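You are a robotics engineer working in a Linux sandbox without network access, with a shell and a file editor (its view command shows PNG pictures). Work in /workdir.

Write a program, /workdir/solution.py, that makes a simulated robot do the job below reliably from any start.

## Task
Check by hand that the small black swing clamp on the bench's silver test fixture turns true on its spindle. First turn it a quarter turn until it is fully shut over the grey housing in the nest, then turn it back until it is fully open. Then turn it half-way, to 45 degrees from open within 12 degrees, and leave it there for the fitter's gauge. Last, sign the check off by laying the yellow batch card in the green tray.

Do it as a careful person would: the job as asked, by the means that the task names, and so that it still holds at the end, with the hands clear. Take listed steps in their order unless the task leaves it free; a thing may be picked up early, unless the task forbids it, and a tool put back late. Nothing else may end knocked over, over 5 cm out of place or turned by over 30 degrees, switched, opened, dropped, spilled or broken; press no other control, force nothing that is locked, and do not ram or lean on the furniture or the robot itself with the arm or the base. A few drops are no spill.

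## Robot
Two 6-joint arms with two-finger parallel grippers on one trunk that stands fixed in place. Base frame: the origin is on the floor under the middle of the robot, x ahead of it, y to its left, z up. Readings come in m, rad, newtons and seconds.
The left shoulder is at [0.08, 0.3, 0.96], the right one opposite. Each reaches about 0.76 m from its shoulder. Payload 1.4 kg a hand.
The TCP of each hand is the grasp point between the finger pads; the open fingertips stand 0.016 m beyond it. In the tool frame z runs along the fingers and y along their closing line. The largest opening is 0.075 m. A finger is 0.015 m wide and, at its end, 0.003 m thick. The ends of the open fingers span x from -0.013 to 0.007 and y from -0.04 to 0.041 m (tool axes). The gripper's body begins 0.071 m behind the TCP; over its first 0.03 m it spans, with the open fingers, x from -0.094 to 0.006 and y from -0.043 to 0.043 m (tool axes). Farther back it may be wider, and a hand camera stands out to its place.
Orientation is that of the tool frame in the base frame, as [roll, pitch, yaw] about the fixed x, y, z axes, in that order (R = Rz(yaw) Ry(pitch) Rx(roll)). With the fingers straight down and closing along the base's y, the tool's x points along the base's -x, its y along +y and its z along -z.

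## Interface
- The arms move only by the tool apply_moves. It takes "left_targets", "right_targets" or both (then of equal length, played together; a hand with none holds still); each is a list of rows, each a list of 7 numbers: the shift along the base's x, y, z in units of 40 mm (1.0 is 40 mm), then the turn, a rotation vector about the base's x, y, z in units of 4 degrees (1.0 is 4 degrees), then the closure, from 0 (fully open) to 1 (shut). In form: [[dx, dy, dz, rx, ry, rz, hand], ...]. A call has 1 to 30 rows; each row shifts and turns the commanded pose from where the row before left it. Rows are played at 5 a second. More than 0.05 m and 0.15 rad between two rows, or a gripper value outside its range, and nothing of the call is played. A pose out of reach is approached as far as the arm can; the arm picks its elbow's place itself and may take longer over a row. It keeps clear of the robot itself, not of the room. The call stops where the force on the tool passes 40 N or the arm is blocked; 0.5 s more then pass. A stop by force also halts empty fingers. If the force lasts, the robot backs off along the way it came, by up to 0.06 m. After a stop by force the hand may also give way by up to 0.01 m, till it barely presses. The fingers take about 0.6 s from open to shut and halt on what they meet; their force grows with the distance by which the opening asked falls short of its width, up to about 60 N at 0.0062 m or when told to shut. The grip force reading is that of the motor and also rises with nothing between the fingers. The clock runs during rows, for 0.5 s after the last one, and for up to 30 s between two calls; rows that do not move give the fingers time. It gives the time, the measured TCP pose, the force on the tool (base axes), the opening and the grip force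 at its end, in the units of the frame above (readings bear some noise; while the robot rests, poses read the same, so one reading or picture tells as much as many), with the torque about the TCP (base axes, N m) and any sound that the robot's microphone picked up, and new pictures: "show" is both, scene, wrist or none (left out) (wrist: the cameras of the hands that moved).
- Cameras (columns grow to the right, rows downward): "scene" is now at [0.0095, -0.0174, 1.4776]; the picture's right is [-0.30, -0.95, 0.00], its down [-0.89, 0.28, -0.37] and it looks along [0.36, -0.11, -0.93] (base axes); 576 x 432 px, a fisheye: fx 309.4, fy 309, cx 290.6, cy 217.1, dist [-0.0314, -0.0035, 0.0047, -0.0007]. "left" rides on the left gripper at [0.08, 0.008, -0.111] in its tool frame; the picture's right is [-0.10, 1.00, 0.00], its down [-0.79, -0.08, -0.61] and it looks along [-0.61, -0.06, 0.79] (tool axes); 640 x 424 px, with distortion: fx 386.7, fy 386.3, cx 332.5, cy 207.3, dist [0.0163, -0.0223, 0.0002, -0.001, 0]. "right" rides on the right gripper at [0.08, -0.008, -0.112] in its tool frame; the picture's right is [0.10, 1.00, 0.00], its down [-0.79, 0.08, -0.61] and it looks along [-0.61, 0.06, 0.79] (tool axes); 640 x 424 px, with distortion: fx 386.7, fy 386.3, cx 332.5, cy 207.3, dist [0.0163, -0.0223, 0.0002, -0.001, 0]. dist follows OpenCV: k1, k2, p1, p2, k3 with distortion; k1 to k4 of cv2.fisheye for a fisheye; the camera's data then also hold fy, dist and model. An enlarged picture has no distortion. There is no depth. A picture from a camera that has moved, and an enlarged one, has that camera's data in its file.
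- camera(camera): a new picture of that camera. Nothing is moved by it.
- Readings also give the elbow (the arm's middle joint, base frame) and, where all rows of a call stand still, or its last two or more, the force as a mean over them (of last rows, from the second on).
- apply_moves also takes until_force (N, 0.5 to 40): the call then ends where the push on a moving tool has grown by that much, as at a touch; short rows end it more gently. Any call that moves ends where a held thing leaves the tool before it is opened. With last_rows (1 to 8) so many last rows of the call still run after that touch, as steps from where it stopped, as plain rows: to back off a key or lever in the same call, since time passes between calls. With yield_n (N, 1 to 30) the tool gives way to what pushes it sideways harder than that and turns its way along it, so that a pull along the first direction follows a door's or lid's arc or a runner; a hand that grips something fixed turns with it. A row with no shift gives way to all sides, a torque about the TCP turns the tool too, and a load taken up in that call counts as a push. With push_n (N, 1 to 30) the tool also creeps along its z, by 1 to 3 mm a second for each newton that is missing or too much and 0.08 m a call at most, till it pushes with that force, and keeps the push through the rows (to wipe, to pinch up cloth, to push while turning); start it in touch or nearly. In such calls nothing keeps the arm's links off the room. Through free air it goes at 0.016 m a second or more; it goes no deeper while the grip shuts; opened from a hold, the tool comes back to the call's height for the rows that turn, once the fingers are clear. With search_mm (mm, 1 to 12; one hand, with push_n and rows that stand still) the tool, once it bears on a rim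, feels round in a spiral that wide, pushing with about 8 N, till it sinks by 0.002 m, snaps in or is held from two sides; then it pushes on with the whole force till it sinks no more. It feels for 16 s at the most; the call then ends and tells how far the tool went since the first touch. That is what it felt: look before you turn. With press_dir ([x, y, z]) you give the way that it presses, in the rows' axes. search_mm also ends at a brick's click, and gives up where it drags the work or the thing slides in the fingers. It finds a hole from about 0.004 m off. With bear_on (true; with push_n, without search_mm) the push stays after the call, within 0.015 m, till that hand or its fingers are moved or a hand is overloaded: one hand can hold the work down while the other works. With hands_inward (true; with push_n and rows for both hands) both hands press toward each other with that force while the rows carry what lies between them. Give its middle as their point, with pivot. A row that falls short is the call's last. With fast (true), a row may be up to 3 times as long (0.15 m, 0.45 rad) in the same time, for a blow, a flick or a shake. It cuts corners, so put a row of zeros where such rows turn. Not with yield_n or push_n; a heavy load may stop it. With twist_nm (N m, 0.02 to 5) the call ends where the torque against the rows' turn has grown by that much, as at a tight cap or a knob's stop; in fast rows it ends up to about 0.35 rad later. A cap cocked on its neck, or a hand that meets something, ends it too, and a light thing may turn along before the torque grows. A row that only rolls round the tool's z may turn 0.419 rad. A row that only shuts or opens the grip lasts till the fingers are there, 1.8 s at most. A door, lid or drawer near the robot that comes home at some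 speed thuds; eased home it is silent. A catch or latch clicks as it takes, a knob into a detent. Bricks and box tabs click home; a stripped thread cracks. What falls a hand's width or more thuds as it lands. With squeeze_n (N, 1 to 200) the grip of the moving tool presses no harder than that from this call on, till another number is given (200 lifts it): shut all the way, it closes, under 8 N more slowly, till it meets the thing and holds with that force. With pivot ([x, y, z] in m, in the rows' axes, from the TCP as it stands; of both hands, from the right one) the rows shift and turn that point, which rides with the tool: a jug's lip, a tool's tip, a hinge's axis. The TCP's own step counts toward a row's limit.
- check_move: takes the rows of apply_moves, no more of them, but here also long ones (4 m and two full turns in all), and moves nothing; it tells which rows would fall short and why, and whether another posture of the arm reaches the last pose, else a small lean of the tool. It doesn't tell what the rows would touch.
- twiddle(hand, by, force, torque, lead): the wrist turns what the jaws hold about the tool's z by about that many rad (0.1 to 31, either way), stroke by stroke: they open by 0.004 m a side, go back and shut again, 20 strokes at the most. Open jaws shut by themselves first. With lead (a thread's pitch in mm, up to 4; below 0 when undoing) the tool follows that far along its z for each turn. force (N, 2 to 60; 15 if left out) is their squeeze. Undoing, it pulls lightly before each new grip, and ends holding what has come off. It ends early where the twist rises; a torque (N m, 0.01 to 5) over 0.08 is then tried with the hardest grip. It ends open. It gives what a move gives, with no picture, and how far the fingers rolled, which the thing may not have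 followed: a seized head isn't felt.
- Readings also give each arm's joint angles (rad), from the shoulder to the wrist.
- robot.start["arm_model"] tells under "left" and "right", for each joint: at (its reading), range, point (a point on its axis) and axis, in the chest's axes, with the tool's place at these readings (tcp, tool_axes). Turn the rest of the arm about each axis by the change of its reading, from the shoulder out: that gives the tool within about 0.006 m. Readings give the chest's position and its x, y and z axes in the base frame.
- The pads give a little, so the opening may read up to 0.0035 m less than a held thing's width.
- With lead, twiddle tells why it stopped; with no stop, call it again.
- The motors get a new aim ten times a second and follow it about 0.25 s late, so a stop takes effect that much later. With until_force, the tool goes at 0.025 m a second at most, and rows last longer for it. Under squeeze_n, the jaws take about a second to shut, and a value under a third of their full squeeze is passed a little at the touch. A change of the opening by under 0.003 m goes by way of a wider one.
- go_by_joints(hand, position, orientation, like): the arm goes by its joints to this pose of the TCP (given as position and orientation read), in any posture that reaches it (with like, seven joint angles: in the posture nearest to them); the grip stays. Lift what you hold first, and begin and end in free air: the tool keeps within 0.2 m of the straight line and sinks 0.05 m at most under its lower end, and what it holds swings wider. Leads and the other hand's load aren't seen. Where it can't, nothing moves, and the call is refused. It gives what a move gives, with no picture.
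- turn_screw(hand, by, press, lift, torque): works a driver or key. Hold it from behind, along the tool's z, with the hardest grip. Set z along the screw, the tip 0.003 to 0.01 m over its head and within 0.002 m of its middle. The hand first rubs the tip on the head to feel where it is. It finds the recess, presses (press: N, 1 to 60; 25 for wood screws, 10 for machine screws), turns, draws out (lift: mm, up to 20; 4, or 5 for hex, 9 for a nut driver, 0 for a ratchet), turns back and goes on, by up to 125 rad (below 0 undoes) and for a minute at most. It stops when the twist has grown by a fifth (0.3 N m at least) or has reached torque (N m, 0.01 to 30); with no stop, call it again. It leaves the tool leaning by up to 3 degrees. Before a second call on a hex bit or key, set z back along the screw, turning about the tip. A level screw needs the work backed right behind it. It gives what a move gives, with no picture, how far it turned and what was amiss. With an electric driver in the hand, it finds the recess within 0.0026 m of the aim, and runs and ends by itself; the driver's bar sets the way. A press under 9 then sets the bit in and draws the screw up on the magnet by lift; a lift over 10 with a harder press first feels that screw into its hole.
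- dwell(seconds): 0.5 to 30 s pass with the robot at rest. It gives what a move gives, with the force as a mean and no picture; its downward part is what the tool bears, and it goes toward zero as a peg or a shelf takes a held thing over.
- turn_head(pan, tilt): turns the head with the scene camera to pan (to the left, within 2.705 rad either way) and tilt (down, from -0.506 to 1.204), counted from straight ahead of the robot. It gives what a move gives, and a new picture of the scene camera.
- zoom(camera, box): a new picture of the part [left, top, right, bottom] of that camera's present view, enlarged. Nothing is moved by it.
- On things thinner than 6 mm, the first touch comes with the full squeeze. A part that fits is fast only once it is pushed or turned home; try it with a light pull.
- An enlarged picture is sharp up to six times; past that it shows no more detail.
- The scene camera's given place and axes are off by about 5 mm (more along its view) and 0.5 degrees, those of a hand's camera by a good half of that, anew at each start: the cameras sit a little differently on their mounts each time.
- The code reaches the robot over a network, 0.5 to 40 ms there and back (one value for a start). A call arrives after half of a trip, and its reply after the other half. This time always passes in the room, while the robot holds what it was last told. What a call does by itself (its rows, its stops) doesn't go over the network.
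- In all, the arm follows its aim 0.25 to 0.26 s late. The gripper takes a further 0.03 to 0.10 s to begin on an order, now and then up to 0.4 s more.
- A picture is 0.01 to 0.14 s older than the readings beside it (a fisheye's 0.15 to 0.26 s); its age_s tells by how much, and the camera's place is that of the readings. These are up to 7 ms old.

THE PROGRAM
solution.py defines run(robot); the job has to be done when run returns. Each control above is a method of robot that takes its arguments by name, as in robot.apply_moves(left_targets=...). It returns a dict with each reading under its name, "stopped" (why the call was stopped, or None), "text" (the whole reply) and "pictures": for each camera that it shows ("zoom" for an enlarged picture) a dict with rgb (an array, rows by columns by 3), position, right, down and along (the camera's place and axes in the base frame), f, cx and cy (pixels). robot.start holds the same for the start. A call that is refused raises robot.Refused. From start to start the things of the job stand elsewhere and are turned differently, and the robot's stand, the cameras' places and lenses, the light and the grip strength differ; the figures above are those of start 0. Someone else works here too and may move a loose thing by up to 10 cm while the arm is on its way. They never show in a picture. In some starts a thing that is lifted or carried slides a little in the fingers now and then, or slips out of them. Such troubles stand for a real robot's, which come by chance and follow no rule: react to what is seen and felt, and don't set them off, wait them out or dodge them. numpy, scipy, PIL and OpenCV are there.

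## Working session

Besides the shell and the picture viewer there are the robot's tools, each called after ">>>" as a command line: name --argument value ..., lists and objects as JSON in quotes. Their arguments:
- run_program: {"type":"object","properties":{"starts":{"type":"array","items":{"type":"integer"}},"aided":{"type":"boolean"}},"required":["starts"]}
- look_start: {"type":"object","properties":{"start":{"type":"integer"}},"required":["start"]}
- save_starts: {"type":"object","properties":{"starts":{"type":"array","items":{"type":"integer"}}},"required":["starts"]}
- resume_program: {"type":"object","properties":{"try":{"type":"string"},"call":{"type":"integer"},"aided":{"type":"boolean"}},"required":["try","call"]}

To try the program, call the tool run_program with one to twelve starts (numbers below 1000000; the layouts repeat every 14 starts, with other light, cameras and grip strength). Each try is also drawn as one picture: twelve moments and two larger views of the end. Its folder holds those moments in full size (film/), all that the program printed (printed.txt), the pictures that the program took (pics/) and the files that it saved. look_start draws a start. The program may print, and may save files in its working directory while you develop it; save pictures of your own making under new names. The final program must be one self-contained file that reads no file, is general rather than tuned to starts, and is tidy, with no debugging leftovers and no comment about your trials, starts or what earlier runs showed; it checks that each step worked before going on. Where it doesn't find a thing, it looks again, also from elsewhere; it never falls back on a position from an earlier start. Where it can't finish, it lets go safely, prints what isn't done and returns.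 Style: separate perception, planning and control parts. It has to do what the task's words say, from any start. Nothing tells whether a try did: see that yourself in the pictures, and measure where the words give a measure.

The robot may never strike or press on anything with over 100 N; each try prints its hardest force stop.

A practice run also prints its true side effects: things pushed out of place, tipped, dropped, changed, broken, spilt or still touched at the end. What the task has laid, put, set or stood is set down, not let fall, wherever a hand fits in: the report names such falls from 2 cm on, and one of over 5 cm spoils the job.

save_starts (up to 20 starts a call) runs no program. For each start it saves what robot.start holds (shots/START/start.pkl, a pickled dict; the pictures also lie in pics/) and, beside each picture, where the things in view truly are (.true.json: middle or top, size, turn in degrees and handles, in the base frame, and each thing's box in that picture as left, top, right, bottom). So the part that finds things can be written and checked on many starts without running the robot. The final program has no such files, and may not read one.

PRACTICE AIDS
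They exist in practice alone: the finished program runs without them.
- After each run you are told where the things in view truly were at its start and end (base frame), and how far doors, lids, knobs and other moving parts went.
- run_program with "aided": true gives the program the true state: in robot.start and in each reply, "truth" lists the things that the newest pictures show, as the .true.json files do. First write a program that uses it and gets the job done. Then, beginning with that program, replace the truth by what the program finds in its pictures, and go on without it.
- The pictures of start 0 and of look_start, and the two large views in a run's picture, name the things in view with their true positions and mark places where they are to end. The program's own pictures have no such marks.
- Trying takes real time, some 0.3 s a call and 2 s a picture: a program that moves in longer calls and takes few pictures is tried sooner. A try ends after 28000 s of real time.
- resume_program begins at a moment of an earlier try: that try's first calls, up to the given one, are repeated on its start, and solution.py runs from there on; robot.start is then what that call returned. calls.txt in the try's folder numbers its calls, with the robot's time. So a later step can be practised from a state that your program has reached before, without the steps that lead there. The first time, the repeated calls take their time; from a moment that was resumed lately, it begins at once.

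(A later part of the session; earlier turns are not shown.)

>>> run_program --starts '[123,125,126,127,128,129,130,131,132,133,134,135]'

```text
start 123: the program ran to its end; ended at 316 s after 171 calls; force stops 0; side effects: none; picture: runs/037_start123/film.png
truly, at the start (base frame, m): test fixture clamp middle [0.738, 0.187, 1.064], turned to 0.0 degrees (shut 90.0, open 0.0); batch card middle [0.479, 0.008, 0.88], turned 134.0 degrees; green pass tray middle [0.451, -0.319, 0.902], turned 110.0 degrees; terminal block middle [0.65, 0.308, 0.893], turned -87.0 degrees; terminal block middle [0.645, 0.218, 0.893], turned -114.0 degrees; switch housing middle [0.648, 0.5, 0.892], turned -87.0 degrees
truly, at the end (base frame, m): test fixture clamp middle [0.748, 0.191, 1.06], turned to 41.7 degrees (shut 90.0, open 0.0); batch card middle [0.481, -0.34, 0.884], turned 102.0 degrees; green pass tray middle [0.451, -0.319, 0.902], turned 109.0 degrees; switch housing middle [0.648, 0.5, 0.892], turned -87.0 degrees
truly, parts that move: test fixture clamp turns from 90 (shut) to 0 (open) degrees: 0 at the start, 0 to 90 on the way, 41.7 at the end; press ram slides from -1 (shut) to 52 (open) mm: -0 at the start, -0 to -0 on the way, -0 at the end; test fixture clamp spindle slides from 0 (shut) to 8 (open) mm: 0 at the start, 0 to 8 on the way, 3.7 at the end; press lever turns from 0 (shut) to 70 (open) degrees: -0 at the start, -0 to -0 on the way, -0 at the end; test fixture tilting table turns from 0 (shut) to 65 (open) degrees: 0 at the start, 0 to 0 on the way, 0 at the end; test fixture clamp pad slides from 0 (shut) to 3 (open) mm: -0 at the start, -0 to 1.2 on the way, -0 at the end; air valve turns from 0 (shut) to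 90 (open) degrees: 90 at the start, 90 to 90 on the way, 90 at the end; main switch turns from 0 (shut) to 90 (open) degrees: 90 at the start, 90 to 90 on the way, 90 at the end
The clamp stands at 90 degrees from open.
The clamp stands at 0 degrees from open.
The clamp stands at 42 degrees from open.
The card lies in the tray.
Done.

start 125: the program ran to its end; ended at 306 s after 165 calls; force stops 0; side effects: none; picture: runs/037_start125/film.png
truly, at the start (base frame, m): test fixture clamp middle [0.738, 0.287, 1.064], turned to 0.0 degrees (shut 90.0, open 0.0); batch card middle [0.444, 0.173, 0.88], turned 128.0 degrees; green pass tray middle [0.402, -0.09, 0.902], turned -90.0 degrees; top drawer middle [0.552, -0.405, 0.676], slid to 0.0 (shut 0.0, open 0.42); terminal block middle [0.592, 0.084, 0.905], turned -90.0 degrees; switch housing middle [0.604, 0.062, 0.896], turned -90.0 degrees; terminal block middle [0.591, -0.061, 0.905], turned -87.0 degrees; switch housing middle [0.604, -0.082, 0.896], turned -87.0 degrees; black parts tray middle [0.657, -0.01, 0.891], turned -90.0 degrees
truly, at the end (base frame, m): test fixture clamp middle [0.749, 0.291, 1.06], turned to 45.5 degrees (shut 90.0, open 0.0); batch card middle [0.409, -0.088, 0.884], turned 73.0 degrees; green pass tray middle [0.402, -0.09, 0.902], turned -90.0 degrees; terminal block middle [0.572, 0.45, 0.893], turned -87.0 degrees; terminal block middle [0.567, 0.36, 0.893], turned -114.0 degrees
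truly, parts that move: test fixture clamp turns from 90 (shut) to 0 (open) degrees: 0 at the start, 0 to 90 on the way, 45.5 at the end; top drawer slides from 0 (shut) to 420 (open) mm: 0 at the start, 0 to 0 on the way, 0 at the end; test fixture clamp spindle slides from 0 (shut) to 8 (open) mm: 0 at the start, 0 to 8 on the way, 4 at the end; test fixture clamp pad slides from 0 (shut) to 3 (open) mm: -0 at the start, -0 to 1.2 on the way, -0 at the end; test fixture tilting table turns from 0 (shut) to 65 (open) degrees: 0 at the start, 0 to 0 on the way, 0 at the end; press ram slides from -1 (shut) to 52 (open) mm: -0 at the start, -0 to -0 on the way, -0 at the end; press lever turns from 0 (shut) to 70 (open) degrees: -0 at the start, -0 to -0 on the way, -0 at the end; air valve turns from 0 (shut) to 90 (open) degrees: 90 at the start, 90 to 90 on the way, 90 at the end
The clamp stands at 90 degrees from open.
The clamp stands at 0 degrees from open.
The clamp stands at 45 degrees from open.
The card lies in the tray.
Done.

start 126: the program ran to its end; ended at 330 s after 177 calls; force stops 0; side effects: none; picture: runs/037_start126/film.png
truly, at the start (base frame, m): test fixture clamp middle [0.738, 0.187, 1.064], turned to 0.0 degrees (shut 90.0, open 0.0); batch card middle [0.443, -0.013, 0.88], turned 118.0 degrees; green pass tray middle [0.458, -0.253, 0.902], turned -100.0 degrees; terminal block middle [0.645, 0.29, 0.893], turned -114.0 degrees; terminal block middle [0.65, 0.38, 0.893], turned -87.0 degrees; switch housing middle [0.648, 0.5, 0.892], turned -87.0 degrees
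truly, at the end (base frame, m): test fixture clamp middle [0.748, 0.191, 1.06], turned to 42.7 degrees (shut 90.0, open 0.0); batch card middle [0.475, -0.27, 0.884], turned 65.0 degrees; green pass tray middle [0.458, -0.253, 0.902], turned -100.0 degrees; switch housing middle [0.648, 0.5, 0.892], turned -87.0 degrees
truly, parts that move: test fixture clamp turns from 90 (shut) to 0 (open) degrees: 0 at the start, 0 to 90 on the way, 42.7 at the end; press ram slides from -1 (shut) to 52 (open) mm: -0 at the start, -0 to -0 on the way, -0 at the end; test fixture clamp spindle slides from 0 (shut) to 8 (open) mm: 0 at the start, 0 to 8 on the way, 3.8 at the end; test fixture tilting table turns from 0 (shut) to 65 (open) degrees: 0 at the start, 0 to 0 on the way, 0 at the end; press lever turns from 0 (shut) to 70 (open) degrees: -0 at the start, -0 to -0 on the way, -0 at the end; test fixture clamp pad slides from 0 (shut) to 3 (open) mm: -0 at the start, -0 to 1.2 on the way, -0 at the end; air valve turns from 0 (shut) to 90 (open) degrees: 90 at the start, 90 to 90 on the way, 90 at the end; test button slides from 0 (shut) to 4 (open) mm: -0 at the start, -0 to -0 on the way, -0 at the end
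The clamp stands at 90 degrees from open.
Trying again: the hand's camera does not see the clamp
The clamp stands at 0 degrees from open.
The clamp stands at 42 degrees from open.
The card lies in the tray.
Done.

start 127: the program ran to its end; ended at 338 s after 185 calls; force stops 0; side effects: none; picture: runs/037_start127/film.png
truly, at the start (base frame, m): test fixture clamp middle [0.738, 0.237, 1.064], turned to 0.0 degrees (shut 90.0, open 0.0); batch card middle [0.435, 0.176, 0.88], turned -143.0 degrees; green pass tray middle [0.407, -0.141, 0.902], turned 93.0 degrees; terminal block middle [0.57, 0.4, 0.893], turned -87.0 degrees; top drawer middle [0.552, -0.455, 0.676], slid to 0.0 (shut 0.0, open 0.42); terminal block middle [0.59, 0.034, 0.905], turned -90.0 degrees; switch housing middle [0.602, 0.012, 0.896], turned -90.0 degrees; switch housing middle [0.602, -0.132, 0.896], turned -87.0 degrees; terminal block middle [0.589, -0.111, 0.905], turned -87.0 degrees
truly, at the end (base frame, m): test fixture clamp middle [0.748, 0.241, 1.06], turned to 43.4 degrees (shut 90.0, open 0.0); batch card middle [0.418, -0.187, 0.884], turned 149.0 degrees; green pass tray middle [0.408, -0.141, 0.902], turned 93.0 degrees; terminal block middle [0.57, 0.4, 0.893], turned -87.0 degrees; terminal block middle [0.565, 0.31, 0.893], turned -114.0 degrees; switch housing middle [0.648, 0.55, 0.892], turned -87.0 degrees
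truly, parts that move: test fixture clamp turns from 90 (shut) to 0 (open) degrees: 0 at the start, 0 to 90 on the way, 43.4 at the end; top drawer slides from 0 (shut) to 420 (open) mm: 0 at the start, 0 to 0 on the way, 0 at the end; test fixture clamp spindle slides from 0 (shut) to 8 (open) mm: 0 at the start, 0 to 8 on the way, 3.9 at the end; press ram slides from -1 (shut) to 52 (open) mm: -0 at the start, -0 to -0 on the way, -0 at the end; test fixture clamp pad slides from 0 (shut) to 3 (open) mm: -0 at the start, -0 to 1.2 on the way, -0 at the end; test fixture tilting table turns from 0 (shut) to 65 (open) degrees: 0 at the start, 0 to 0 on the way, 0 at the end; press lever turns from 0 (shut) to 70 (open) degrees: -0 at the start, -0 to -0 on the way, -0 at the end; air valve turns from 0 (shut) to 90 (open) degrees: 90 at the start, 90 to 90 on the way, 90 at the end
The clamp stands at 90 degrees from open.
The clamp stands at 0 degrees from open.
The clamp stands at 43 degrees from open.
Trying again: the card is not where it was
The card lies in the tray.
Done.

start 128: the program ran to its end; ended at 317 s after 173 calls; force stops 0; side effects: none; picture: runs/037_start128/film.png
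truly, at the start (base frame, m): test fixture clamp middle [0.738, 0.187, 1.064], turned to 0.0 degrees (shut 90.0, open 0.0); batch card middle [0.534, -0.011, 0.88], turned -122.0 degrees; green pass tray middle [0.447, -0.331, 0.902], turned -22.0 degrees; terminal block middle [0.65, 0.276, 0.893], turned -87.0 degrees; terminal block middle [0.645, 0.186, 0.893], turned -114.0 degrees; switch housing middle [0.648, 0.5, 0.892], turned -87.0 degrees
truly, at the end (base frame, m): test fixture clamp middle [0.748, 0.191, 1.06], turned to 42.7 degrees (shut 90.0, open 0.0); batch card middle [0.444, -0.332, 0.884], turned -162.0 degrees; green pass tray middle [0.448, -0.33, 0.902], turned -22.0 degrees; switch housing middle [0.648, 0.5, 0.892], turned -87.0 degrees
truly, parts that move: test fixture clamp turns from 90 (shut) to 0 (open) degrees: 0 at the start, 0 to 90 on the way, 42.7 at the end; press ram slides from -1 (shut) to 52 (open) mm: -0 at the start, -0 to -0 on the way, -0 at the end; test fixture clamp spindle slides from 0 (shut) to 8 (open) mm: 0 at the start, 0 to 8 on the way, 3.8 at the end; test fixture tilting table turns from 0 (shut) to 65 (open) degrees: 0 at the start, 0 to 0 on the way, 0 at the end; press lever turns from 0 (shut) to 70 (open) degrees: -0 at the start, -0 to -0 on the way, -0 at the end; test fixture clamp pad slides from 0 (shut) to 3 (open) mm: -0 at the start, -0 to 1.2 on the way, -0 at the end; air valve turns from 0 (shut) to 90 (open) degrees: 90 at the start, 90 to 90 on the way, 90 at the end; main switch turns from 0 (shut) to 90 (open) degrees: 90 at the start, 90 to 90 on the way, 90 at the end
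The clamp stands at 90 degrees from open.
The clamp stands at 0 degrees from open.
The clamp stands at 42 degrees from open.
The card lies in the tray.
Done.

start 129: the program ran to its end; ended at 343 s after 186 calls; force stops 0; side effects: none; picture: runs/037_start129/film.png
truly, at the start (base frame, m): test fixture clamp middle [0.738, 0.137, 1.064], turned to 0.0 degrees (shut 90.0, open 0.0); batch card middle [0.418, -0.078, 0.88], turned -68.0 degrees; green pass tray middle [0.478, -0.313, 0.902], turned 100.0 degrees; terminal block middle [0.65, 0.201, 0.893], turned -87.0 degrees; terminal block middle [0.645, 0.111, 0.893], turned -114.0 degrees; top drawer middle [0.552, -0.555, 0.676], slid to 0.0 (shut 0.0, open 0.42); terminal block middle [0.669, -0.31, 0.905], turned -87.0 degrees; switch housing middle [0.682, -0.331, 0.896], turned -87.0 degrees; switch housing middle [0.648, 0.45, 0.892], turned -87.0 degrees; switch housing middle [0.682, -0.187, 0.896], turned -90.0 degrees; terminal block middle [0.67, -0.165, 0.905], turned -90.0 degrees
truly, at the end (base frame, m): test fixture clamp middle [0.748, 0.141, 1.06], turned to 41.0 degrees (shut 90.0, open 0.0); batch card middle [0.492, -0.314, 0.884], turned -92.0 degrees; green pass tray middle [0.478, -0.313, 0.902], turned 100.0 degrees; switch housing middle [0.648, 0.45, 0.892], turned -87.0 degrees
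truly, parts that move: test fixture clamp turns from 90 (shut) to 0 (open) degrees: 0 at the start, 0 to 90 on the way, 41 at the end; top drawer slides from 0 (shut) to 420 (open) mm: 0 at the start, 0 to 0 on the way, 0 at the end; press ram slides from -1 (shut) to 52 (open) mm: -0 at the start, -0 to -0 on the way, -0 at the end; press lever turns from 0 (shut) to 70 (open) degrees: -0 at the start, -0 to -0 on the way, -0 at the end; test fixture clamp spindle slides from 0 (shut) to 8 (open) mm: 0 at the start, 0 to 8 on the way, 3.6 at the end; test fixture tilting table turns from 0 (shut) to 65 (open) degrees: 0 at the start, 0 to 0 on the way, 0 at the end; test fixture clamp pad slides from 0 (shut) to 3 (open) mm: -0 at the start, -0 to 1.2 on the way, -0 at the end; air valve turns from 0 (shut) to 90 (open) degrees: 90 at the start, 90 to 90 on the way, 90 at the end
The clamp stands at 90 degrees from open.
The clamp stands at 0 degrees from open.
The clamp stands at 41 degrees from open.
The card lies in the tray.
Done.

start 130: the program ran to its end; ended at 366 s after 205 calls; force stops 0; side effects: none; picture: runs/037_start130/film.png
truly, at the start (base frame, m): test fixture clamp middle [0.738, 0.287, 1.064], turned to 0.0 degrees (shut 90.0, open 0.0); batch card middle [0.533, 0.107, 0.88], turned -44.0 degrees; green pass tray middle [0.461, -0.198, 0.902], turned -179.0 degrees; top drawer middle [0.552, -0.405, 0.676], slid to 0.0 (shut 0.0, open 0.42); terminal block middle [0.645, 0.284, 0.893], turned -114.0 degrees; terminal block middle [0.65, 0.374, 0.893], turned -87.0 degrees; terminal block middle [0.67, 0.008, 0.905], turned -90.0 degrees; switch housing middle [0.682, -0.158, 0.896], turned -87.0 degrees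; terminal block middle [0.669, -0.137, 0.905], turned -87.0 degrees
truly, at the end (base frame, m): test fixture clamp middle [0.748, 0.291, 1.06], turned to 42.3 degrees (shut 90.0, open 0.0); batch card middle [0.444, -0.215, 0.884], turned -90.0 degrees; green pass tray middle [0.459, -0.197, 0.902], turned -179.0 degrees
truly, parts that move: test fixture clamp turns from 90 (shut) to 0 (open) degrees: 0 at the start, 0 to 90 on the way, 42.3 at the end; top drawer slides from 0 (shut) to 420 (open) mm: 0 at the start, 0 to 0 on the way, 0 at the end; test fixture clamp spindle slides from 0 (shut) to 8 (open) mm: 0 at the start, 0 to 8 on the way, 3.8 at the end; test fixture clamp pad slides from 0 (shut) to 3 (open) mm: -0 at the start, -0 to 1.2 on the way, -0 at the end; test fixture tilting table turns from 0 (shut) to 65 (open) degrees: 0 at the start, 0 to 0 on the way, 0 at the end; press ram slides from -1 (shut) to 52 (open) mm: -0 at the start, -0 to -0 on the way, -0 at the end; press lever turns from 0 (shut) to 70 (open) degrees: -0 at the start, -0 to -0 on the way, -0 at the end; air valve turns from 0 (shut) to 90 (open) degrees: 90 at the start, 90 to 90 on the way, 90 at the end
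The clamp stands at 91 degrees from open.
The clamp stands at 0 degrees from open.
The clamp stands at 42 degrees from open.
The card lies in the tray.
Done.

start 131: the program ran to its end; ended at 348 s after 194 calls; force stops 0; side effects: none; picture: runs/037_start131/film.png
truly, at the start (base frame, m): test fixture clamp middle [0.738, 0.187, 1.064], turned to 0.0 degrees (shut 90.0, open 0.0); batch card middle [0.452, 0.101, 0.88], turned -144.0 degrees; green pass tray middle [0.473, -0.199, 0.902], turned -98.0 degrees; terminal block middle [0.65, 0.315, 0.893], turned -87.0 degrees; terminal block middle [0.645, 0.225, 0.893], turned -114.0 degrees; top drawer middle [0.552, -0.505, 0.676], slid to 0.0 (shut 0.0, open 0.42); switch housing middle [0.648, 0.5, 0.892], turned -87.0 degrees; terminal block middle [0.669, -0.196, 0.905], turned -87.0 degrees; switch housing middle [0.682, -0.217, 0.896], turned -87.0 degrees
truly, at the end (base frame, m): test fixture clamp middle [0.749, 0.191, 1.06], turned to 45.3 degrees (shut 90.0, open 0.0); batch card middle [0.483, -0.235, 0.884], turned 134.0 degrees; green pass tray middle [0.473, -0.199, 0.902], turned -98.0 degrees
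truly, parts that move: test fixture clamp turns from 90 (shut) to 0 (open) degrees: 0 at the start, 0 to 90 on the way, 45.3 at the end; top drawer slides from 0 (shut) to 420 (open) mm: 0 at the start, 0 to 0 on the way, 0 at the end; press ram slides from -1 (shut) to 52 (open) mm: -0 at the start, -0 to -0 on the way, -0 at the end; test fixture clamp spindle slides from 0 (shut) to 8 (open) mm: 0 at the start, 0 to 8 on the way, 4 at the end; press lever turns from 0 (shut) to 70 (open) degrees: -0 at the start, -0 to -0 on the way, -0 at the end; test fixture tilting table turns from 0 (shut) to 65 (open) degrees: 0 at the start, 0 to 0 on the way, 0 at the end; test fixture clamp pad slides from 0 (shut) to 3 (open) mm: -0 at the start, -0 to 1.2 on the way, -0 at the end; air valve turns from 0 (shut) to 90 (open) degrees: 90 at the start, 90 to 90 on the way, 90 at the end
The clamp stands at 90 degrees from open.
The clamp stands at 0 degrees from open.
The clamp stands at 45 degrees from open.
The card lies in the tray.
Done.

start 132: the program ran to its end; ended at 352 s after 190 calls; force stops 0; side effects: none; picture: runs/037_start132/film.png
truly, at the start (base frame, m): test fixture clamp middle [0.738, 0.287, 1.064], turned to 0.0 degrees (shut 90.0, open 0.0); batch card middle [0.442, 0.133, 0.88], turned -103.0 degrees; green pass tray middle [0.426, -0.14, 0.902], turned -66.0 degrees; terminal block middle [0.614, 0.36, 0.893], turned -114.0 degrees; top drawer middle [0.552, -0.405, 0.676], slid to 0.0 (shut 0.0, open 0.42); terminal block middle [0.639, 0.084, 0.905], turned -90.0 degrees; terminal block middle [0.619, 0.45, 0.893], turned -87.0 degrees; switch housing middle [0.651, 0.062, 0.896], turned -90.0 degrees
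truly, at the end (base frame, m): test fixture clamp middle [0.749, 0.291, 1.06], turned to 44.2 degrees (shut 90.0, open 0.0); batch card middle [0.454, -0.19, 0.884], turned -145.0 degrees; green pass tray middle [0.425, -0.138, 0.902], turned -67.0 degrees; terminal block middle [0.619, 0.45, 0.893], turned -87.0 degrees; terminal block middle [0.614, 0.36, 0.893], turned -114.0 degrees; switch housing middle [0.648, 0.6, 0.892], turned -87.0 degrees
truly, parts that move: test fixture clamp turns from 90 (shut) to 0 (open) degrees: 0 at the start, 0 to 90 on the way, 44.2 at the end; top drawer slides from 0 (shut) to 420 (open) mm: 0 at the start, 0 to 0 on the way, 0 at the end; test fixture clamp spindle slides from 0 (shut) to 8 (open) mm: 0 at the start, 0 to 8 on the way, 3.9 at the end; test fixture clamp pad slides from 0 (shut) to 3 (open) mm: -0 at the start, -0 to 1.2 on the way, -0 at the end; test fixture tilting table turns from 0 (shut) to 65 (open) degrees: 0 at the start, 0 to 0 on the way, 0 at the end; press ram slides from -1 (shut) to 52 (open) mm: -0 at the start, -0 to -0 on the way, -0 at the end; press lever turns from 0 (shut) to 70 (open) degrees: -0 at the start, -0 to -0 on the way, -0 at the end; air valve turns from 0 (shut) to 90 (open) degrees: 90 at the start, 90 to 90 on the way, 90 at the end
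The clamp stands at 90 degrees from open.
Trying again: the hand's camera does not see the clamp
The clamp stands at 0 degrees from open.
The clamp stands at 44 degrees from open.
Trying again: the card is not where it was
The card lies in the tray.
Done.

start 133: the program ran to its end; ended at 315 s after 163 calls; force stops 0; side effects: none; picture: runs/037_start133/film.png
truly, at the start (base frame, m): test fixture clamp middle [0.738, 0.287, 1.064], turned to 0.0 degrees (shut 90.0, open 0.0); batch card middle [0.531, 0.128, 0.88], turned 179.0 degrees; green pass tray middle [0.435, -0.174, 0.902], turned -77.0 degrees; top drawer middle [0.552, -0.405, 0.676], slid to 0.0 (shut 0.0, open 0.42); terminal block middle [0.645, 0.334, 0.893], turned -114.0 degrees; terminal block middle [0.65, 0.424, 0.893], turned -87.0 degrees; terminal block middle [0.67, 0.058, 0.905], turned -90.0 degrees; switch housing middle [0.682, 0.036, 0.896], turned -90.0 degrees
truly, at the end (base frame, m): test fixture clamp middle [0.749, 0.291, 1.06], turned to 45.1 degrees (shut 90.0, open 0.0); batch card middle [0.473, -0.194, 0.884], turned 111.0 degrees; green pass tray middle [0.434, -0.173, 0.902], turned -77.0 degrees; terminal block middle [0.65, 0.424, 0.893], turned -87.0 degrees; switch housing middle [0.648, 0.6, 0.892], turned -87.0 degrees
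truly, parts that move: test fixture clamp turns from 90 (shut) to 0 (open) degrees: 0 at the start, 0 to 90 on the way, 45.1 at the end; top drawer slides from 0 (shut) to 420 (open) mm: 0 at the start, 0 to 0 on the way, 0 at the end; test fixture clamp spindle slides from 0 (shut) to 8 (open) mm: 0 at the start, 0 to 8 on the way, 4 at the end; test fixture clamp pad slides from 0 (shut) to 3 (open) mm: -0 at the start, -0 to 1.2 on the way, -0 at the end; test fixture tilting table turns from 0 (shut) to 65 (open) degrees: 0 at the start, 0 to 0 on the way, 0 at the end; press ram slides from -1 (shut) to 52 (open) mm: -0 at the start, -0 to -0 on the way, -0 at the end; press lever turns from 0 (shut) to 70 (open) degrees: -0 at the start, -0 to -0 on the way, -0 at the end; air valve turns from 0 (shut) to 90 (open) degrees: 90 at the start, 90 to 90 on the way, 90 at the end
The clamp stands at 90 degrees from open.
The clamp stands at 0 degrees from open.
The clamp stands at 45 degrees from open.
The card lies in the tray.
Done.

start 134: the program ran to its end; ended at 364 s after 197 calls; force stops 0; side effects: none; picture: runs/037_start134/film.png
truly, at the start (base frame, m): test fixture clamp middle [0.738, 0.187, 1.064], turned to 0.0 degrees (shut 90.0, open 0.0); batch card middle [0.435, 0.082, 0.88], turned 138.0 degrees; green pass tray middle [0.437, -0.167, 0.902], turned 111.0 degrees; terminal block middle [0.645, 0.233, 0.893], turned -114.0 degrees; top drawer middle [0.552, -0.505, 0.676], slid to 0.0 (shut 0.0, open 0.42); terminal block middle [0.65, 0.323, 0.893], turned -87.0 degrees; terminal block middle [0.669, -0.188, 0.905], turned -87.0 degrees; switch housing middle [0.682, -0.209, 0.896], turned -87.0 degrees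; switch housing middle [0.648, 0.5, 0.892], turned -87.0 degrees
truly, at the end (base frame, m): test fixture clamp middle [0.749, 0.191, 1.06], turned to 44.3 degrees (shut 90.0, open 0.0); batch card middle [0.44, -0.185, 0.884], turned 82.0 degrees; green pass tray middle [0.437, -0.167, 0.902], turned 111.0 degrees; switch housing middle [0.648, 0.5, 0.892], turned -87.0 degrees
truly, parts that move: test fixture clamp turns from 90 (shut) to 0 (open) degrees: 0 at the start, 0 to 90 on the way, 44.3 at the end; top drawer slides from 0 (shut) to 420 (open) mm: 0 at the start, 0 to 0 on the way, 0 at the end; press ram slides from -1 (shut) to 52 (open) mm: -0 at the start, -0 to -0 on the way, -0 at the end; test fixture clamp spindle slides from 0 (shut) to 8 (open) mm: 0 at the start, 0 to 8 on the way, 3.9 at the end; test fixture tilting table turns from 0 (shut) to 65 (open) degrees: 0 at the start, 0 to 0 on the way, 0 at the end; press lever turns from 0 (shut) to 70 (open) degrees: -0 at the start, -0 to -0 on the way, -0 at the end; test fixture clamp pad slides from 0 (shut) to 3 (open) mm: -0 at the start, -0 to 1.2 on the way, -0 at the end; air valve turns from 0 (shut) to 90 (open) degrees: 90 at the start, 90 to 90 on the way, 90 at the end
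The clamp stands at 90 degrees from open.
The clamp stands at 0 degrees from open.
The clamp stands at 44 degrees from open.
Trying again: the card is not where it was
The card lies in the tray.
Done.

start 135: the program ran to its end; ended at 310 s after 166 calls; force stops 0; side effects: none; picture: runs/037_start135/film.png
truly, at the start (base frame, m): test fixture clamp middle [0.738, 0.187, 1.064], turned to 0.0 degrees (shut 90.0, open 0.0); batch card middle [0.52, 0.125, 0.88], turned 152.0 degrees; green pass tray middle [0.418, -0.158, 0.902], turned 81.0 degrees; terminal block middle [0.589, 0.26, 0.893], turned -114.0 degrees; top drawer middle [0.552, -0.505, 0.676], slid to 0.0 (shut 0.0, open 0.42); switch housing middle [0.626, -0.182, 0.896], turned -87.0 degrees; terminal block middle [0.613, -0.161, 0.905], turned -87.0 degrees; terminal block middle [0.614, -0.016, 0.905], turned -90.0 degrees; switch housing middle [0.648, 0.5, 0.892], turned -87.0 degrees; switch housing middle [0.626, -0.038, 0.896], turned -90.0 degrees
truly, at the end (base frame, m): test fixture clamp middle [0.748, 0.19, 1.06], turned to 39.4 degrees (shut 90.0, open 0.0); batch card middle [0.416, -0.171, 0.884], turned 86.0 degrees; green pass tray middle [0.418, -0.158, 0.902], turned 81.0 degrees; terminal block middle [0.594, 0.35, 0.893], turned -87.0 degrees; switch housing middle [0.648, 0.5, 0.892], turned -87.0 degrees
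truly, parts that move: test fixture clamp turns from 90 (shut) to 0 (open) degrees: 0 at the start, 0 to 90 on the way, 39.4 at the end; top drawer slides from 0 (shut) to 420 (open) mm: 0 at the start, 0 to 0 on the way, 0 at the end; press ram slides from -1 (shut) to 52 (open) mm: -0 at the start, -0 to -0 on the way, -0 at the end; test fixture clamp spindle slides from 0 (shut) to 8 (open) mm: 0 at the start, 0 to 8 on the way, 3.5 at the end; test fixture tilting table turns from 0 (shut) to 65 (open) degrees: 0 at the start, 0 to 0 on the way, 0 at the end; test fixture clamp pad slides from 0 (shut) to 3 (open) mm: -0 at the start, -0 to 1.2 on the way, -0 at the end; press lever turns from 0 (shut) to 70 (open) degrees: -0 at the start, -0 to -0 on the way, -0 at the end; air valve turns from 0 (shut) to 90 (open) degrees: 90 at the start, 90 to 90 on the way, 90 at the end
The clamp stands at 90 degrees from open.
The clamp stands at 0 degrees from open.
The clamp stands at 39 degrees from open.
The card lies in the tray.
Done.
```

View /workdir/runs/037_start135/film.png

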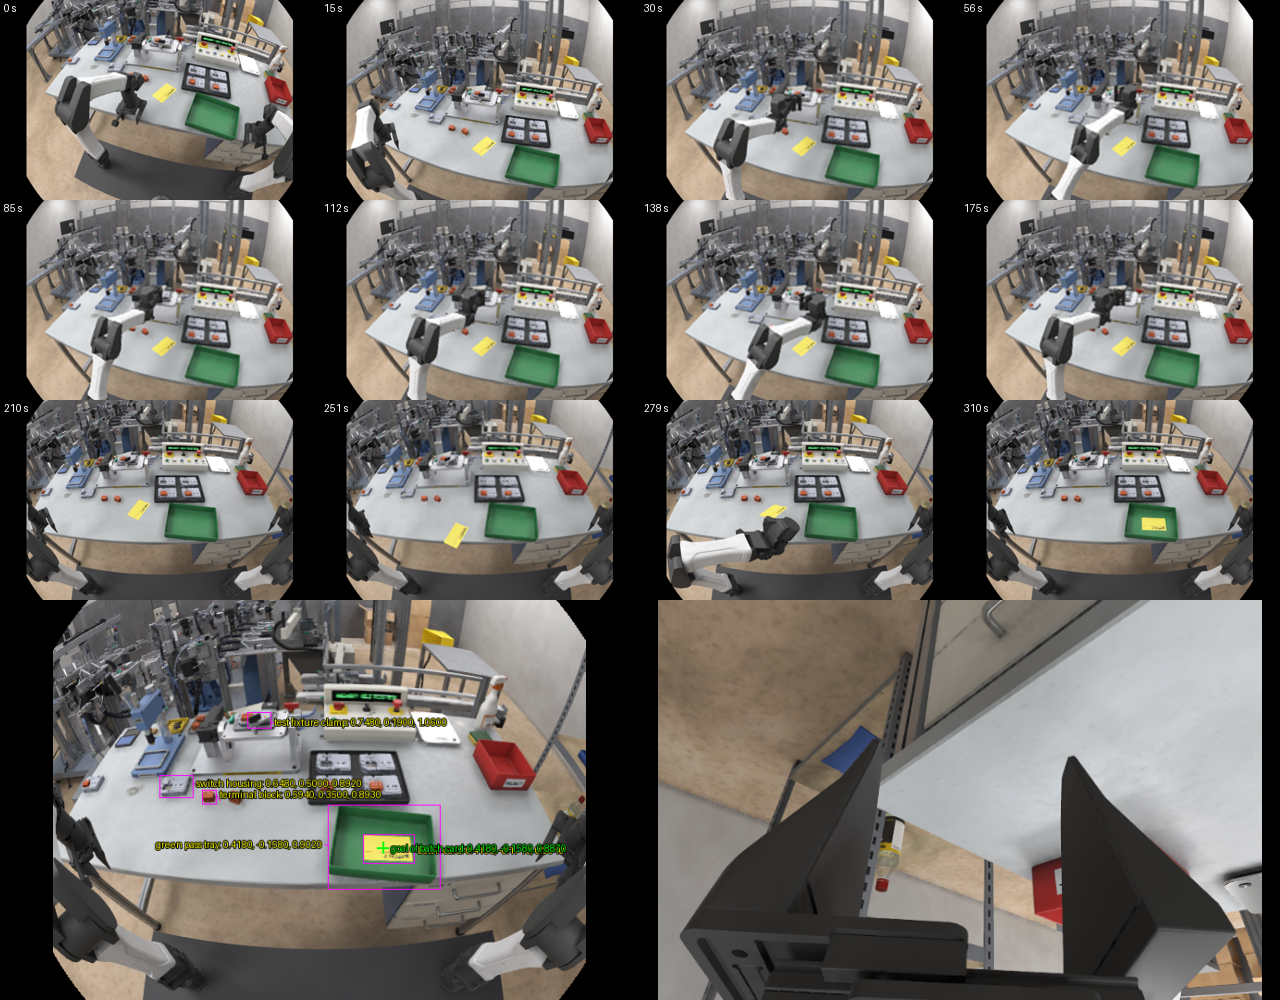

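```bash
cd /workdir; cat dev/p2_see.py; cmp solution.py dev/clean_037.py && echo same; python3 -m pyflakes solution.py 2>&1 | head; grep -nE "open\(|pickle|truth|json" solution.py
```

```text
# =============================================================================
# Perception
# =============================================================================

GREY, YELLOW, GREEN = range(3)
# The layer in which a part's outline shows, and the sign of the step outward.
CONTRAST = {"black": (GREY, 1), "silver": (GREY, 0), "colourless": (YELLOW, 1),
            "yellow": (YELLOW, -1), "green": (GREEN, -1)}

Outline = namedtuple("Outline", "points pixels normals layers signs")
Match = namedtuple("Match", "pose quality")


def project(picture, points):
    offsets = np.atleast_2d(points) - picture["position"]
    x, y, z = (offsets @ picture[axis] for axis in ("right", "down", "along"))
    if picture.get("model") == "fisheye":
        radius = np.hypot(x, y) + 1e-9
        angle = np.arctan2(radius, z)
        gain = angle * np.polyval([*picture["dist"][::-1], 1], angle ** 2) / radius
        a, b = x * gain, y * gain
    else:
        k1, k2, p1, p2, k3 = picture.get("dist", np.zeros(5))
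        x, y = x / z, y / z
        r2 = x * x + y * y
        gain = np.polyval([k3, k2, k1, 1], np.minimum(r2, 2.0))
        a = x * gain + 2 * p1 * x * y + p2 * (r2 + 2 * x * x)
        b = y * gain + 2 * p2 * x * y + p1 * (r2 + 2 * y * y)
    return np.c_[picture["cx"] + picture["f"] * a,
                 picture["cy"] + picture.get("fy", picture["f"]) * b]


def rays(picture, pixels):
    lens = np.array([[picture["f"], 0, picture["cx"]],
                     [0, picture.get("fy", picture["f"]), picture["cy"]], [0, 0, 1]])
    lib = cv2.fisheye if picture.get("model") == "fisheye" else cv2
    flat = lib.undistortPoints(np.array(pixels, float).reshape(-1, 1, 2), lens,
                               np.array(picture.get("dist", np.zeros(5)), float))[:, 0]
    return flat[:, :1] * picture["right"] + flat[:, 1:] * picture["down"] + picture["along"]


def level(height):
    return Pose(UP * height, np.eye(3))


def on_plane(picture, pixels, plane):
    """Where the pixels' rays meet the x-y plane of a frame, in that frame."""
    eye, directions = plane.local(picture["position"]), rays(picture, pixels) @ plane.R
    return eye - directions * eye[2] / directions[:, 2:]


def slid_onto(plane, picture, pose):
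    """The pose, moved along the line of sight onto the x-y plane of a frame."""
    return Pose(plane.place(on_plane(picture, project(picture, pose.p), plane)[0]), pose.R)


def white_balance(picture):
    """Gains that take out the colour cast, most things in the middle of the view being grey."""
    rows, columns = picture["rgb"].shape[:2]
    pixels = picture["rgb"][rows // 8:rows * 5 // 8, columns // 4:columns * 3 // 4].reshape(-1, 3)
    pixels = pixels[(pixels.min(1) > 40) & (pixels.max(1) < 250)].astype(float)
    return np.median(pixels.mean(1, keepdims=True) / pixels, 0) if len(pixels) else np.ones(3)


def balanced(picture, gains):
    return dict(picture, rgb=np.clip(np.rint(picture["rgb"] * gains), 0, 255).astype(np.uint8))


def colour_layers(picture, blur):
    red, green, blue = cv2.split(cv2.GaussianBlur(picture["rgb"].astype(np.float32), (0, 0), blur))
    return (red + green + blue) / 3, (red + green) / 2 - blue, green - (red + blue) / 2


def sample(image, pixels):
    pixels = pixels.astype(np.float32)
    return cv2.remap(image, pixels[..., 0], pixels[..., 1], cv2.INTER_LINEAR,
                     borderMode=cv2.BORDER_REPLICATE)


def in_picture(picture, pixels, margin=3):
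    rows, columns = picture["rgb"].shape[:2]
    return ((pixels > margin) & (pixels < np.array([columns, rows]) - 1 - margin)).all(-1)


def outside_by(polygon, points):
    """How far points lie outside a convex, counter-clockwise polygon (inside: below 0)."""
    sides = np.roll(polygon, -1, 0) - polygon
    normals = np.c_[sides[:, 1], -sides[:, 0]] / (np.linalg.norm(sides, axis=1)[:, None] + 1e-12)
    return ((points[..., None, :] - polygon) * normals).sum(-1).max(-1)


def outline(picture, model, pose, spacing):
    """Points along the visible outlines of a model whose parts are stacked along its z."""
    eye = pose.local(picture["position"])[2]
    hulls = []
    for colour, vertices in model:
        pixels = project(picture, pose.place(vertices))
        order = cv2.convexHull(pixels.astype(np.float32), returnPoints=False)[:, 0]
        heights = vertices[:, 2]
        depth = abs(np.clip(eye, heights.min(), heights.max()) - eye) + 1e-3 * abs(heights.mean() - eye)
        hulls.append((colour, vertices[order], pixels[order], depth))
    pieces = []
    for colour, corners, polygon, depth in hulls:
        sides = np.roll(polygon, -1, 0) - polygon
        lengths = np.linalg.norm(sides, axis=1)
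        ends = np.r_[0, np.cumsum(lengths)]
        steps = np.arange(spacing / 2, ends[-1], max(spacing, ends[-1] / 250))
        side = np.searchsorted(ends, steps) - 1
        share = ((steps - ends[side]) / lengths[side])[:, None]
        points = corners[side] * (1 - share) + np.roll(corners, -1, 0)[side] * share
        pixels = project(picture, pose.place(points))
        normals = np.c_[sides[side, 1], -sides[side, 0]] / lengths[side, None]
        layer, sign = CONTRAST[colour]
        signs = np.full(len(steps), sign)
        seen = in_picture(picture, pixels)
        for other_colour, _, other, other_depth in hulls:
            if other_depth < depth:
                seen &= outside_by(other, pixels) > 1
            elif colour == "silver" and other_colour == "black":
                signs[outside_by(other, pixels + 2 * normals) < 0] = -1
        pieces.append([a[seen] for a in (points, pixels, normals, np.full(len(steps), layer), signs)])
    return Outline(*map(np.concatenate, zip(*pieces)))


def search(picture, model, guesses, span, blur=2.0, count=1):
    """Slide the guessed poses over the picture by up to span pixels; the best places first."""
    layers = colour_layers(picture, blur)
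    scale = 0.3 * blur / (cv2.GaussianBlur(layers[GREY], (0, 0), blur) + 15)
    slopes = [[np.pad(cv2.Sobel(layer, cv2.CV_32F, 1 - k, k) * scale, span) for k in (0, 1)]
              for layer in layers]
    best, which = np.full((span + 1, span + 1), -1.0), np.zeros((span + 1, span + 1), int)
    for index, guess in enumerate(guesses):
        edge = outline(picture, model, guess, 4.0)
        clear = edge.signs != 0
        score = np.zeros(best.shape, np.float32)
        for (u, v), normal, layer, sign in zip(np.rint(edge.pixels[clear]).astype(int),
                                               *(a[clear] for a in edge[2:])):
            window = np.s_[v:v + 2 * span + 1:2, u:u + 2 * span + 1:2]
            along_u, along_v = slopes[layer]
            nu, nv = map(float, sign * normal)
            score += np.clip(nu * along_u[window] + nv * along_v[window], -0.4, 0.4)
        score /= max(clear.sum(), 20)
        which[score > best] = index
        best = np.maximum(best, score)
    found = []
    for _ in range(count):
        row, column = np.unravel_index(best.argmax(), best.shape)
        guess = guesses[which[row, column]]
        ray = rays(picture, project(picture, guess.p) + [2 * column - span, 2 * row - span])[0]
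        depth = (guess.p - picture["position"]) @ picture["along"]
        found.append(Pose(picture["position"] + ray * depth, guess.R))
        best[max(row - 10, 0):row + 11, max(column - 10, 0):column + 11] = -1
    return found


def nearest_edges(layers, edge, reach):
    """For each outline point, the best edge within reach pixels across it, and its strength."""
    steps = np.arange(-reach - 1, reach + 1.01, 0.5)
    across = edge.pixels[:, None] + steps[:, None] * edge.normals[:, None]
    profiles = np.array([sample(layer, across) for layer in layers])
    rows = np.arange(len(across))
    profile = profiles[edge.layers, rows] / (profiles[GREY].mean(1)[:, None] + 15)
    slope, steps = profile[:, 4:] - profile[:, :-4], steps[2:-2]
    slope = np.where(edge.signs[:, None] == 0, abs(slope), slope * edge.signs[:, None])
    peak = np.clip((slope * np.exp(-0.5 * (steps / reach) ** 2)).argmax(1), 1, len(steps) - 2)
    before, at, after = (slope[rows, peak + k] for k in (-1, 0, 1))
    between = np.clip(0.5 * (before - after) / np.minimum(before - 2 * at + after, -1e-6), -1, 1)
    return edge.pixels + (steps[peak] + 0.5 * between)[:, None] * edge.normals, at


def fit(picture, model, guess, tilt, heading=30.0, place=(0.1, 0.1, 0.1), reaches=(8, 6, 4, 3, 2, 2)):
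    """Fit a model's outlines to the picture's edges.

    tilt, heading and place say how far the guess may be off. The quality is the
    share of the outline that ends up on a clear edge, less if little is in view.
    """
    layers = colour_layers(picture, 0.8)
    spread = np.r_[place, np.radians([tilt, tilt, heading])]

    def pose_at(change):
        change = change * spread
        return Pose(guess.p + change[:3], rotation([*change[3:5], 0]) @ rotation(UP * change[5]) @ guess.R)

    def misses(change):
        return ((project(picture, pose_at(change).place(edge.points)) - hits) * edge.normals).sum(1)

    change = np.zeros(6)
    for reach in reaches:
        edge = outline(picture, model, pose_at(change), 3.0)
        if np.count_nonzero(edge.signs) < 12:
            return Match(guess, 0.0)
        hits, strength = nearest_edges(layers, edge, reach)
        weights = np.clip(strength / 0.2, 0, 1) * np.where(edge.signs == 0, 0.5, 1)
        soft = reach / 4

        def residuals(change):
            miss = misses(change)
            return np.r_[weights * np.sign(miss) * soft * np.sqrt(np.log1p((miss / soft) ** 2)), change]

        change = least_squares(residuals, change, x_scale="jac", max_nfev=12).x
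    good = (abs(misses(change)) < 1.5) & (strength > 0.08)
    pose = pose_at(change)
    in_view = in_picture(picture, project(picture, pose.place(np.vstack([part for _, part in model])))).mean()
    return Match(pose, good[edge.signs != 0].mean() * min(2 * in_view, 1))


def variants(picture, pose, turns=(0,), distances=(1,)):
    """The pose turned a little, and nearer and farther along the line of sight."""
    eye = picture["position"]
    return [Pose(eye + (pose.p - eye) * distance, spin(turn) @ pose.R)
            for turn in turns for distance in distances]


def blobs(picture, colour):
    """Convex outlines of the patches of a colour, the largest first, and how full they are."""
    hue, saturation, value = cv2.split(cv2.cvtColor(cv2.blur(picture["rgb"], (3, 3)), cv2.COLOR_RGB2HSV))
    low, high = {"yellow": (21, 38), "green": (50, 85)}[colour]
    mask = ((hue >= low) & (hue <= high) & (saturation > 60) & (value > 35)).astype(np.uint8)
    contours = cv2.findContours(cv2.morphologyEx(mask, cv2.MORPH_CLOSE, np.ones((5, 5))),
                                cv2.RETR_EXTERNAL, cv2.CHAIN_APPROX_NONE)[0]
    return [c[:, 0] for c in sorted(contours, key=cv2.contourArea, reverse=True) if cv2.contourArea(c) > 100]


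def rectangles(picture, colour, plane, size, slack):
    """Patches of a colour that have about this size if they lie in the plane; the likeliest first."""
    found = []
    for blob in blobs(picture, colour):
        flat = on_plane(picture, blob, plane)[:, :2].astype(np.float32)
        middle, sides, angle = cv2.minAreaRect(flat)
        misfit = abs(np.sort(sides)[::-1] / size - 1).max()
        pose = Pose(plane.place([*middle, 0]), plane.R @ spin(angle + 90 * (sides[0] < sides[1])))
        ahead = (pose.p - picture["position"]) @ picture["along"]
        if misfit < slack and 0 < ahead and np.hypot(*pose.p[:2]) < 0.95:
            found.append((misfit + 1 - cv2.contourArea(flat) / np.prod(sides), pose))
    return [pose for _, pose in sorted(found, key=lambda item: item[0])]


def bench_edge(picture, card):
    """The bench's front edge near the card, as a frame whose x points onto the bench."""
    grey, yellow, green = colour_layers(picture, 1.0)
    shades = np.dstack([np.log(grey + 10), yellow / (grey + 10), green / (grey + 10)])
    around = card.place(drum(0, 0.085, 0, 0))
    around = project(picture, around[around[:, 0] > card.p[0]])
    bench = np.median(sample(shades, around[None])[0], axis=0)
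    inward, along = np.arange(0.06, -0.40, -0.001), np.arange(-0.16, 0.16, 0.004)
    grid = np.stack([*np.meshgrid(inward, along), np.zeros((len(along), len(inward)))], -1)
    best = (0.0, None)
    for angle in np.arange(-12, 12.1, 0.75):
        frame = Pose(card.p, spin(angle))
        pixels = project(picture, frame.place(grid.reshape(-1, 3))).reshape(*grid.shape[:2], 2)
        strips = sample(shades, pixels) - bench
        on_bench = (abs(strips) < (0.25, 0.09, 0.06)).all(-1) & in_picture(picture, pixels)
        plain = (abs(strips) < (0.9, 0.3, 0.1)).all(-1) & in_picture(picture, pixels)
        counted = on_bench[:, :-7] & plain[:, 7:]
        drop = np.where(counted, strips[:, :-7, 0] - strips[:, 7:, 0], 0)
        steep = np.flatnonzero((drop > 0.08).sum(0) > 0.7 * np.maximum(counted.sum(0), 25))
        if len(steep):
            near = steep[steep < steep[0] + 10]
            step = drop[:, near].sum(0)
            if step.sum() > best[0]:
                distance = np.average(inward[near] - 0.0035, weights=step ** 2)
                best = (step.sum(), Pose(frame.place([distance, 0, 0]), frame.R))
    return best[1]


same
python3.13: No module named pyflakes
```

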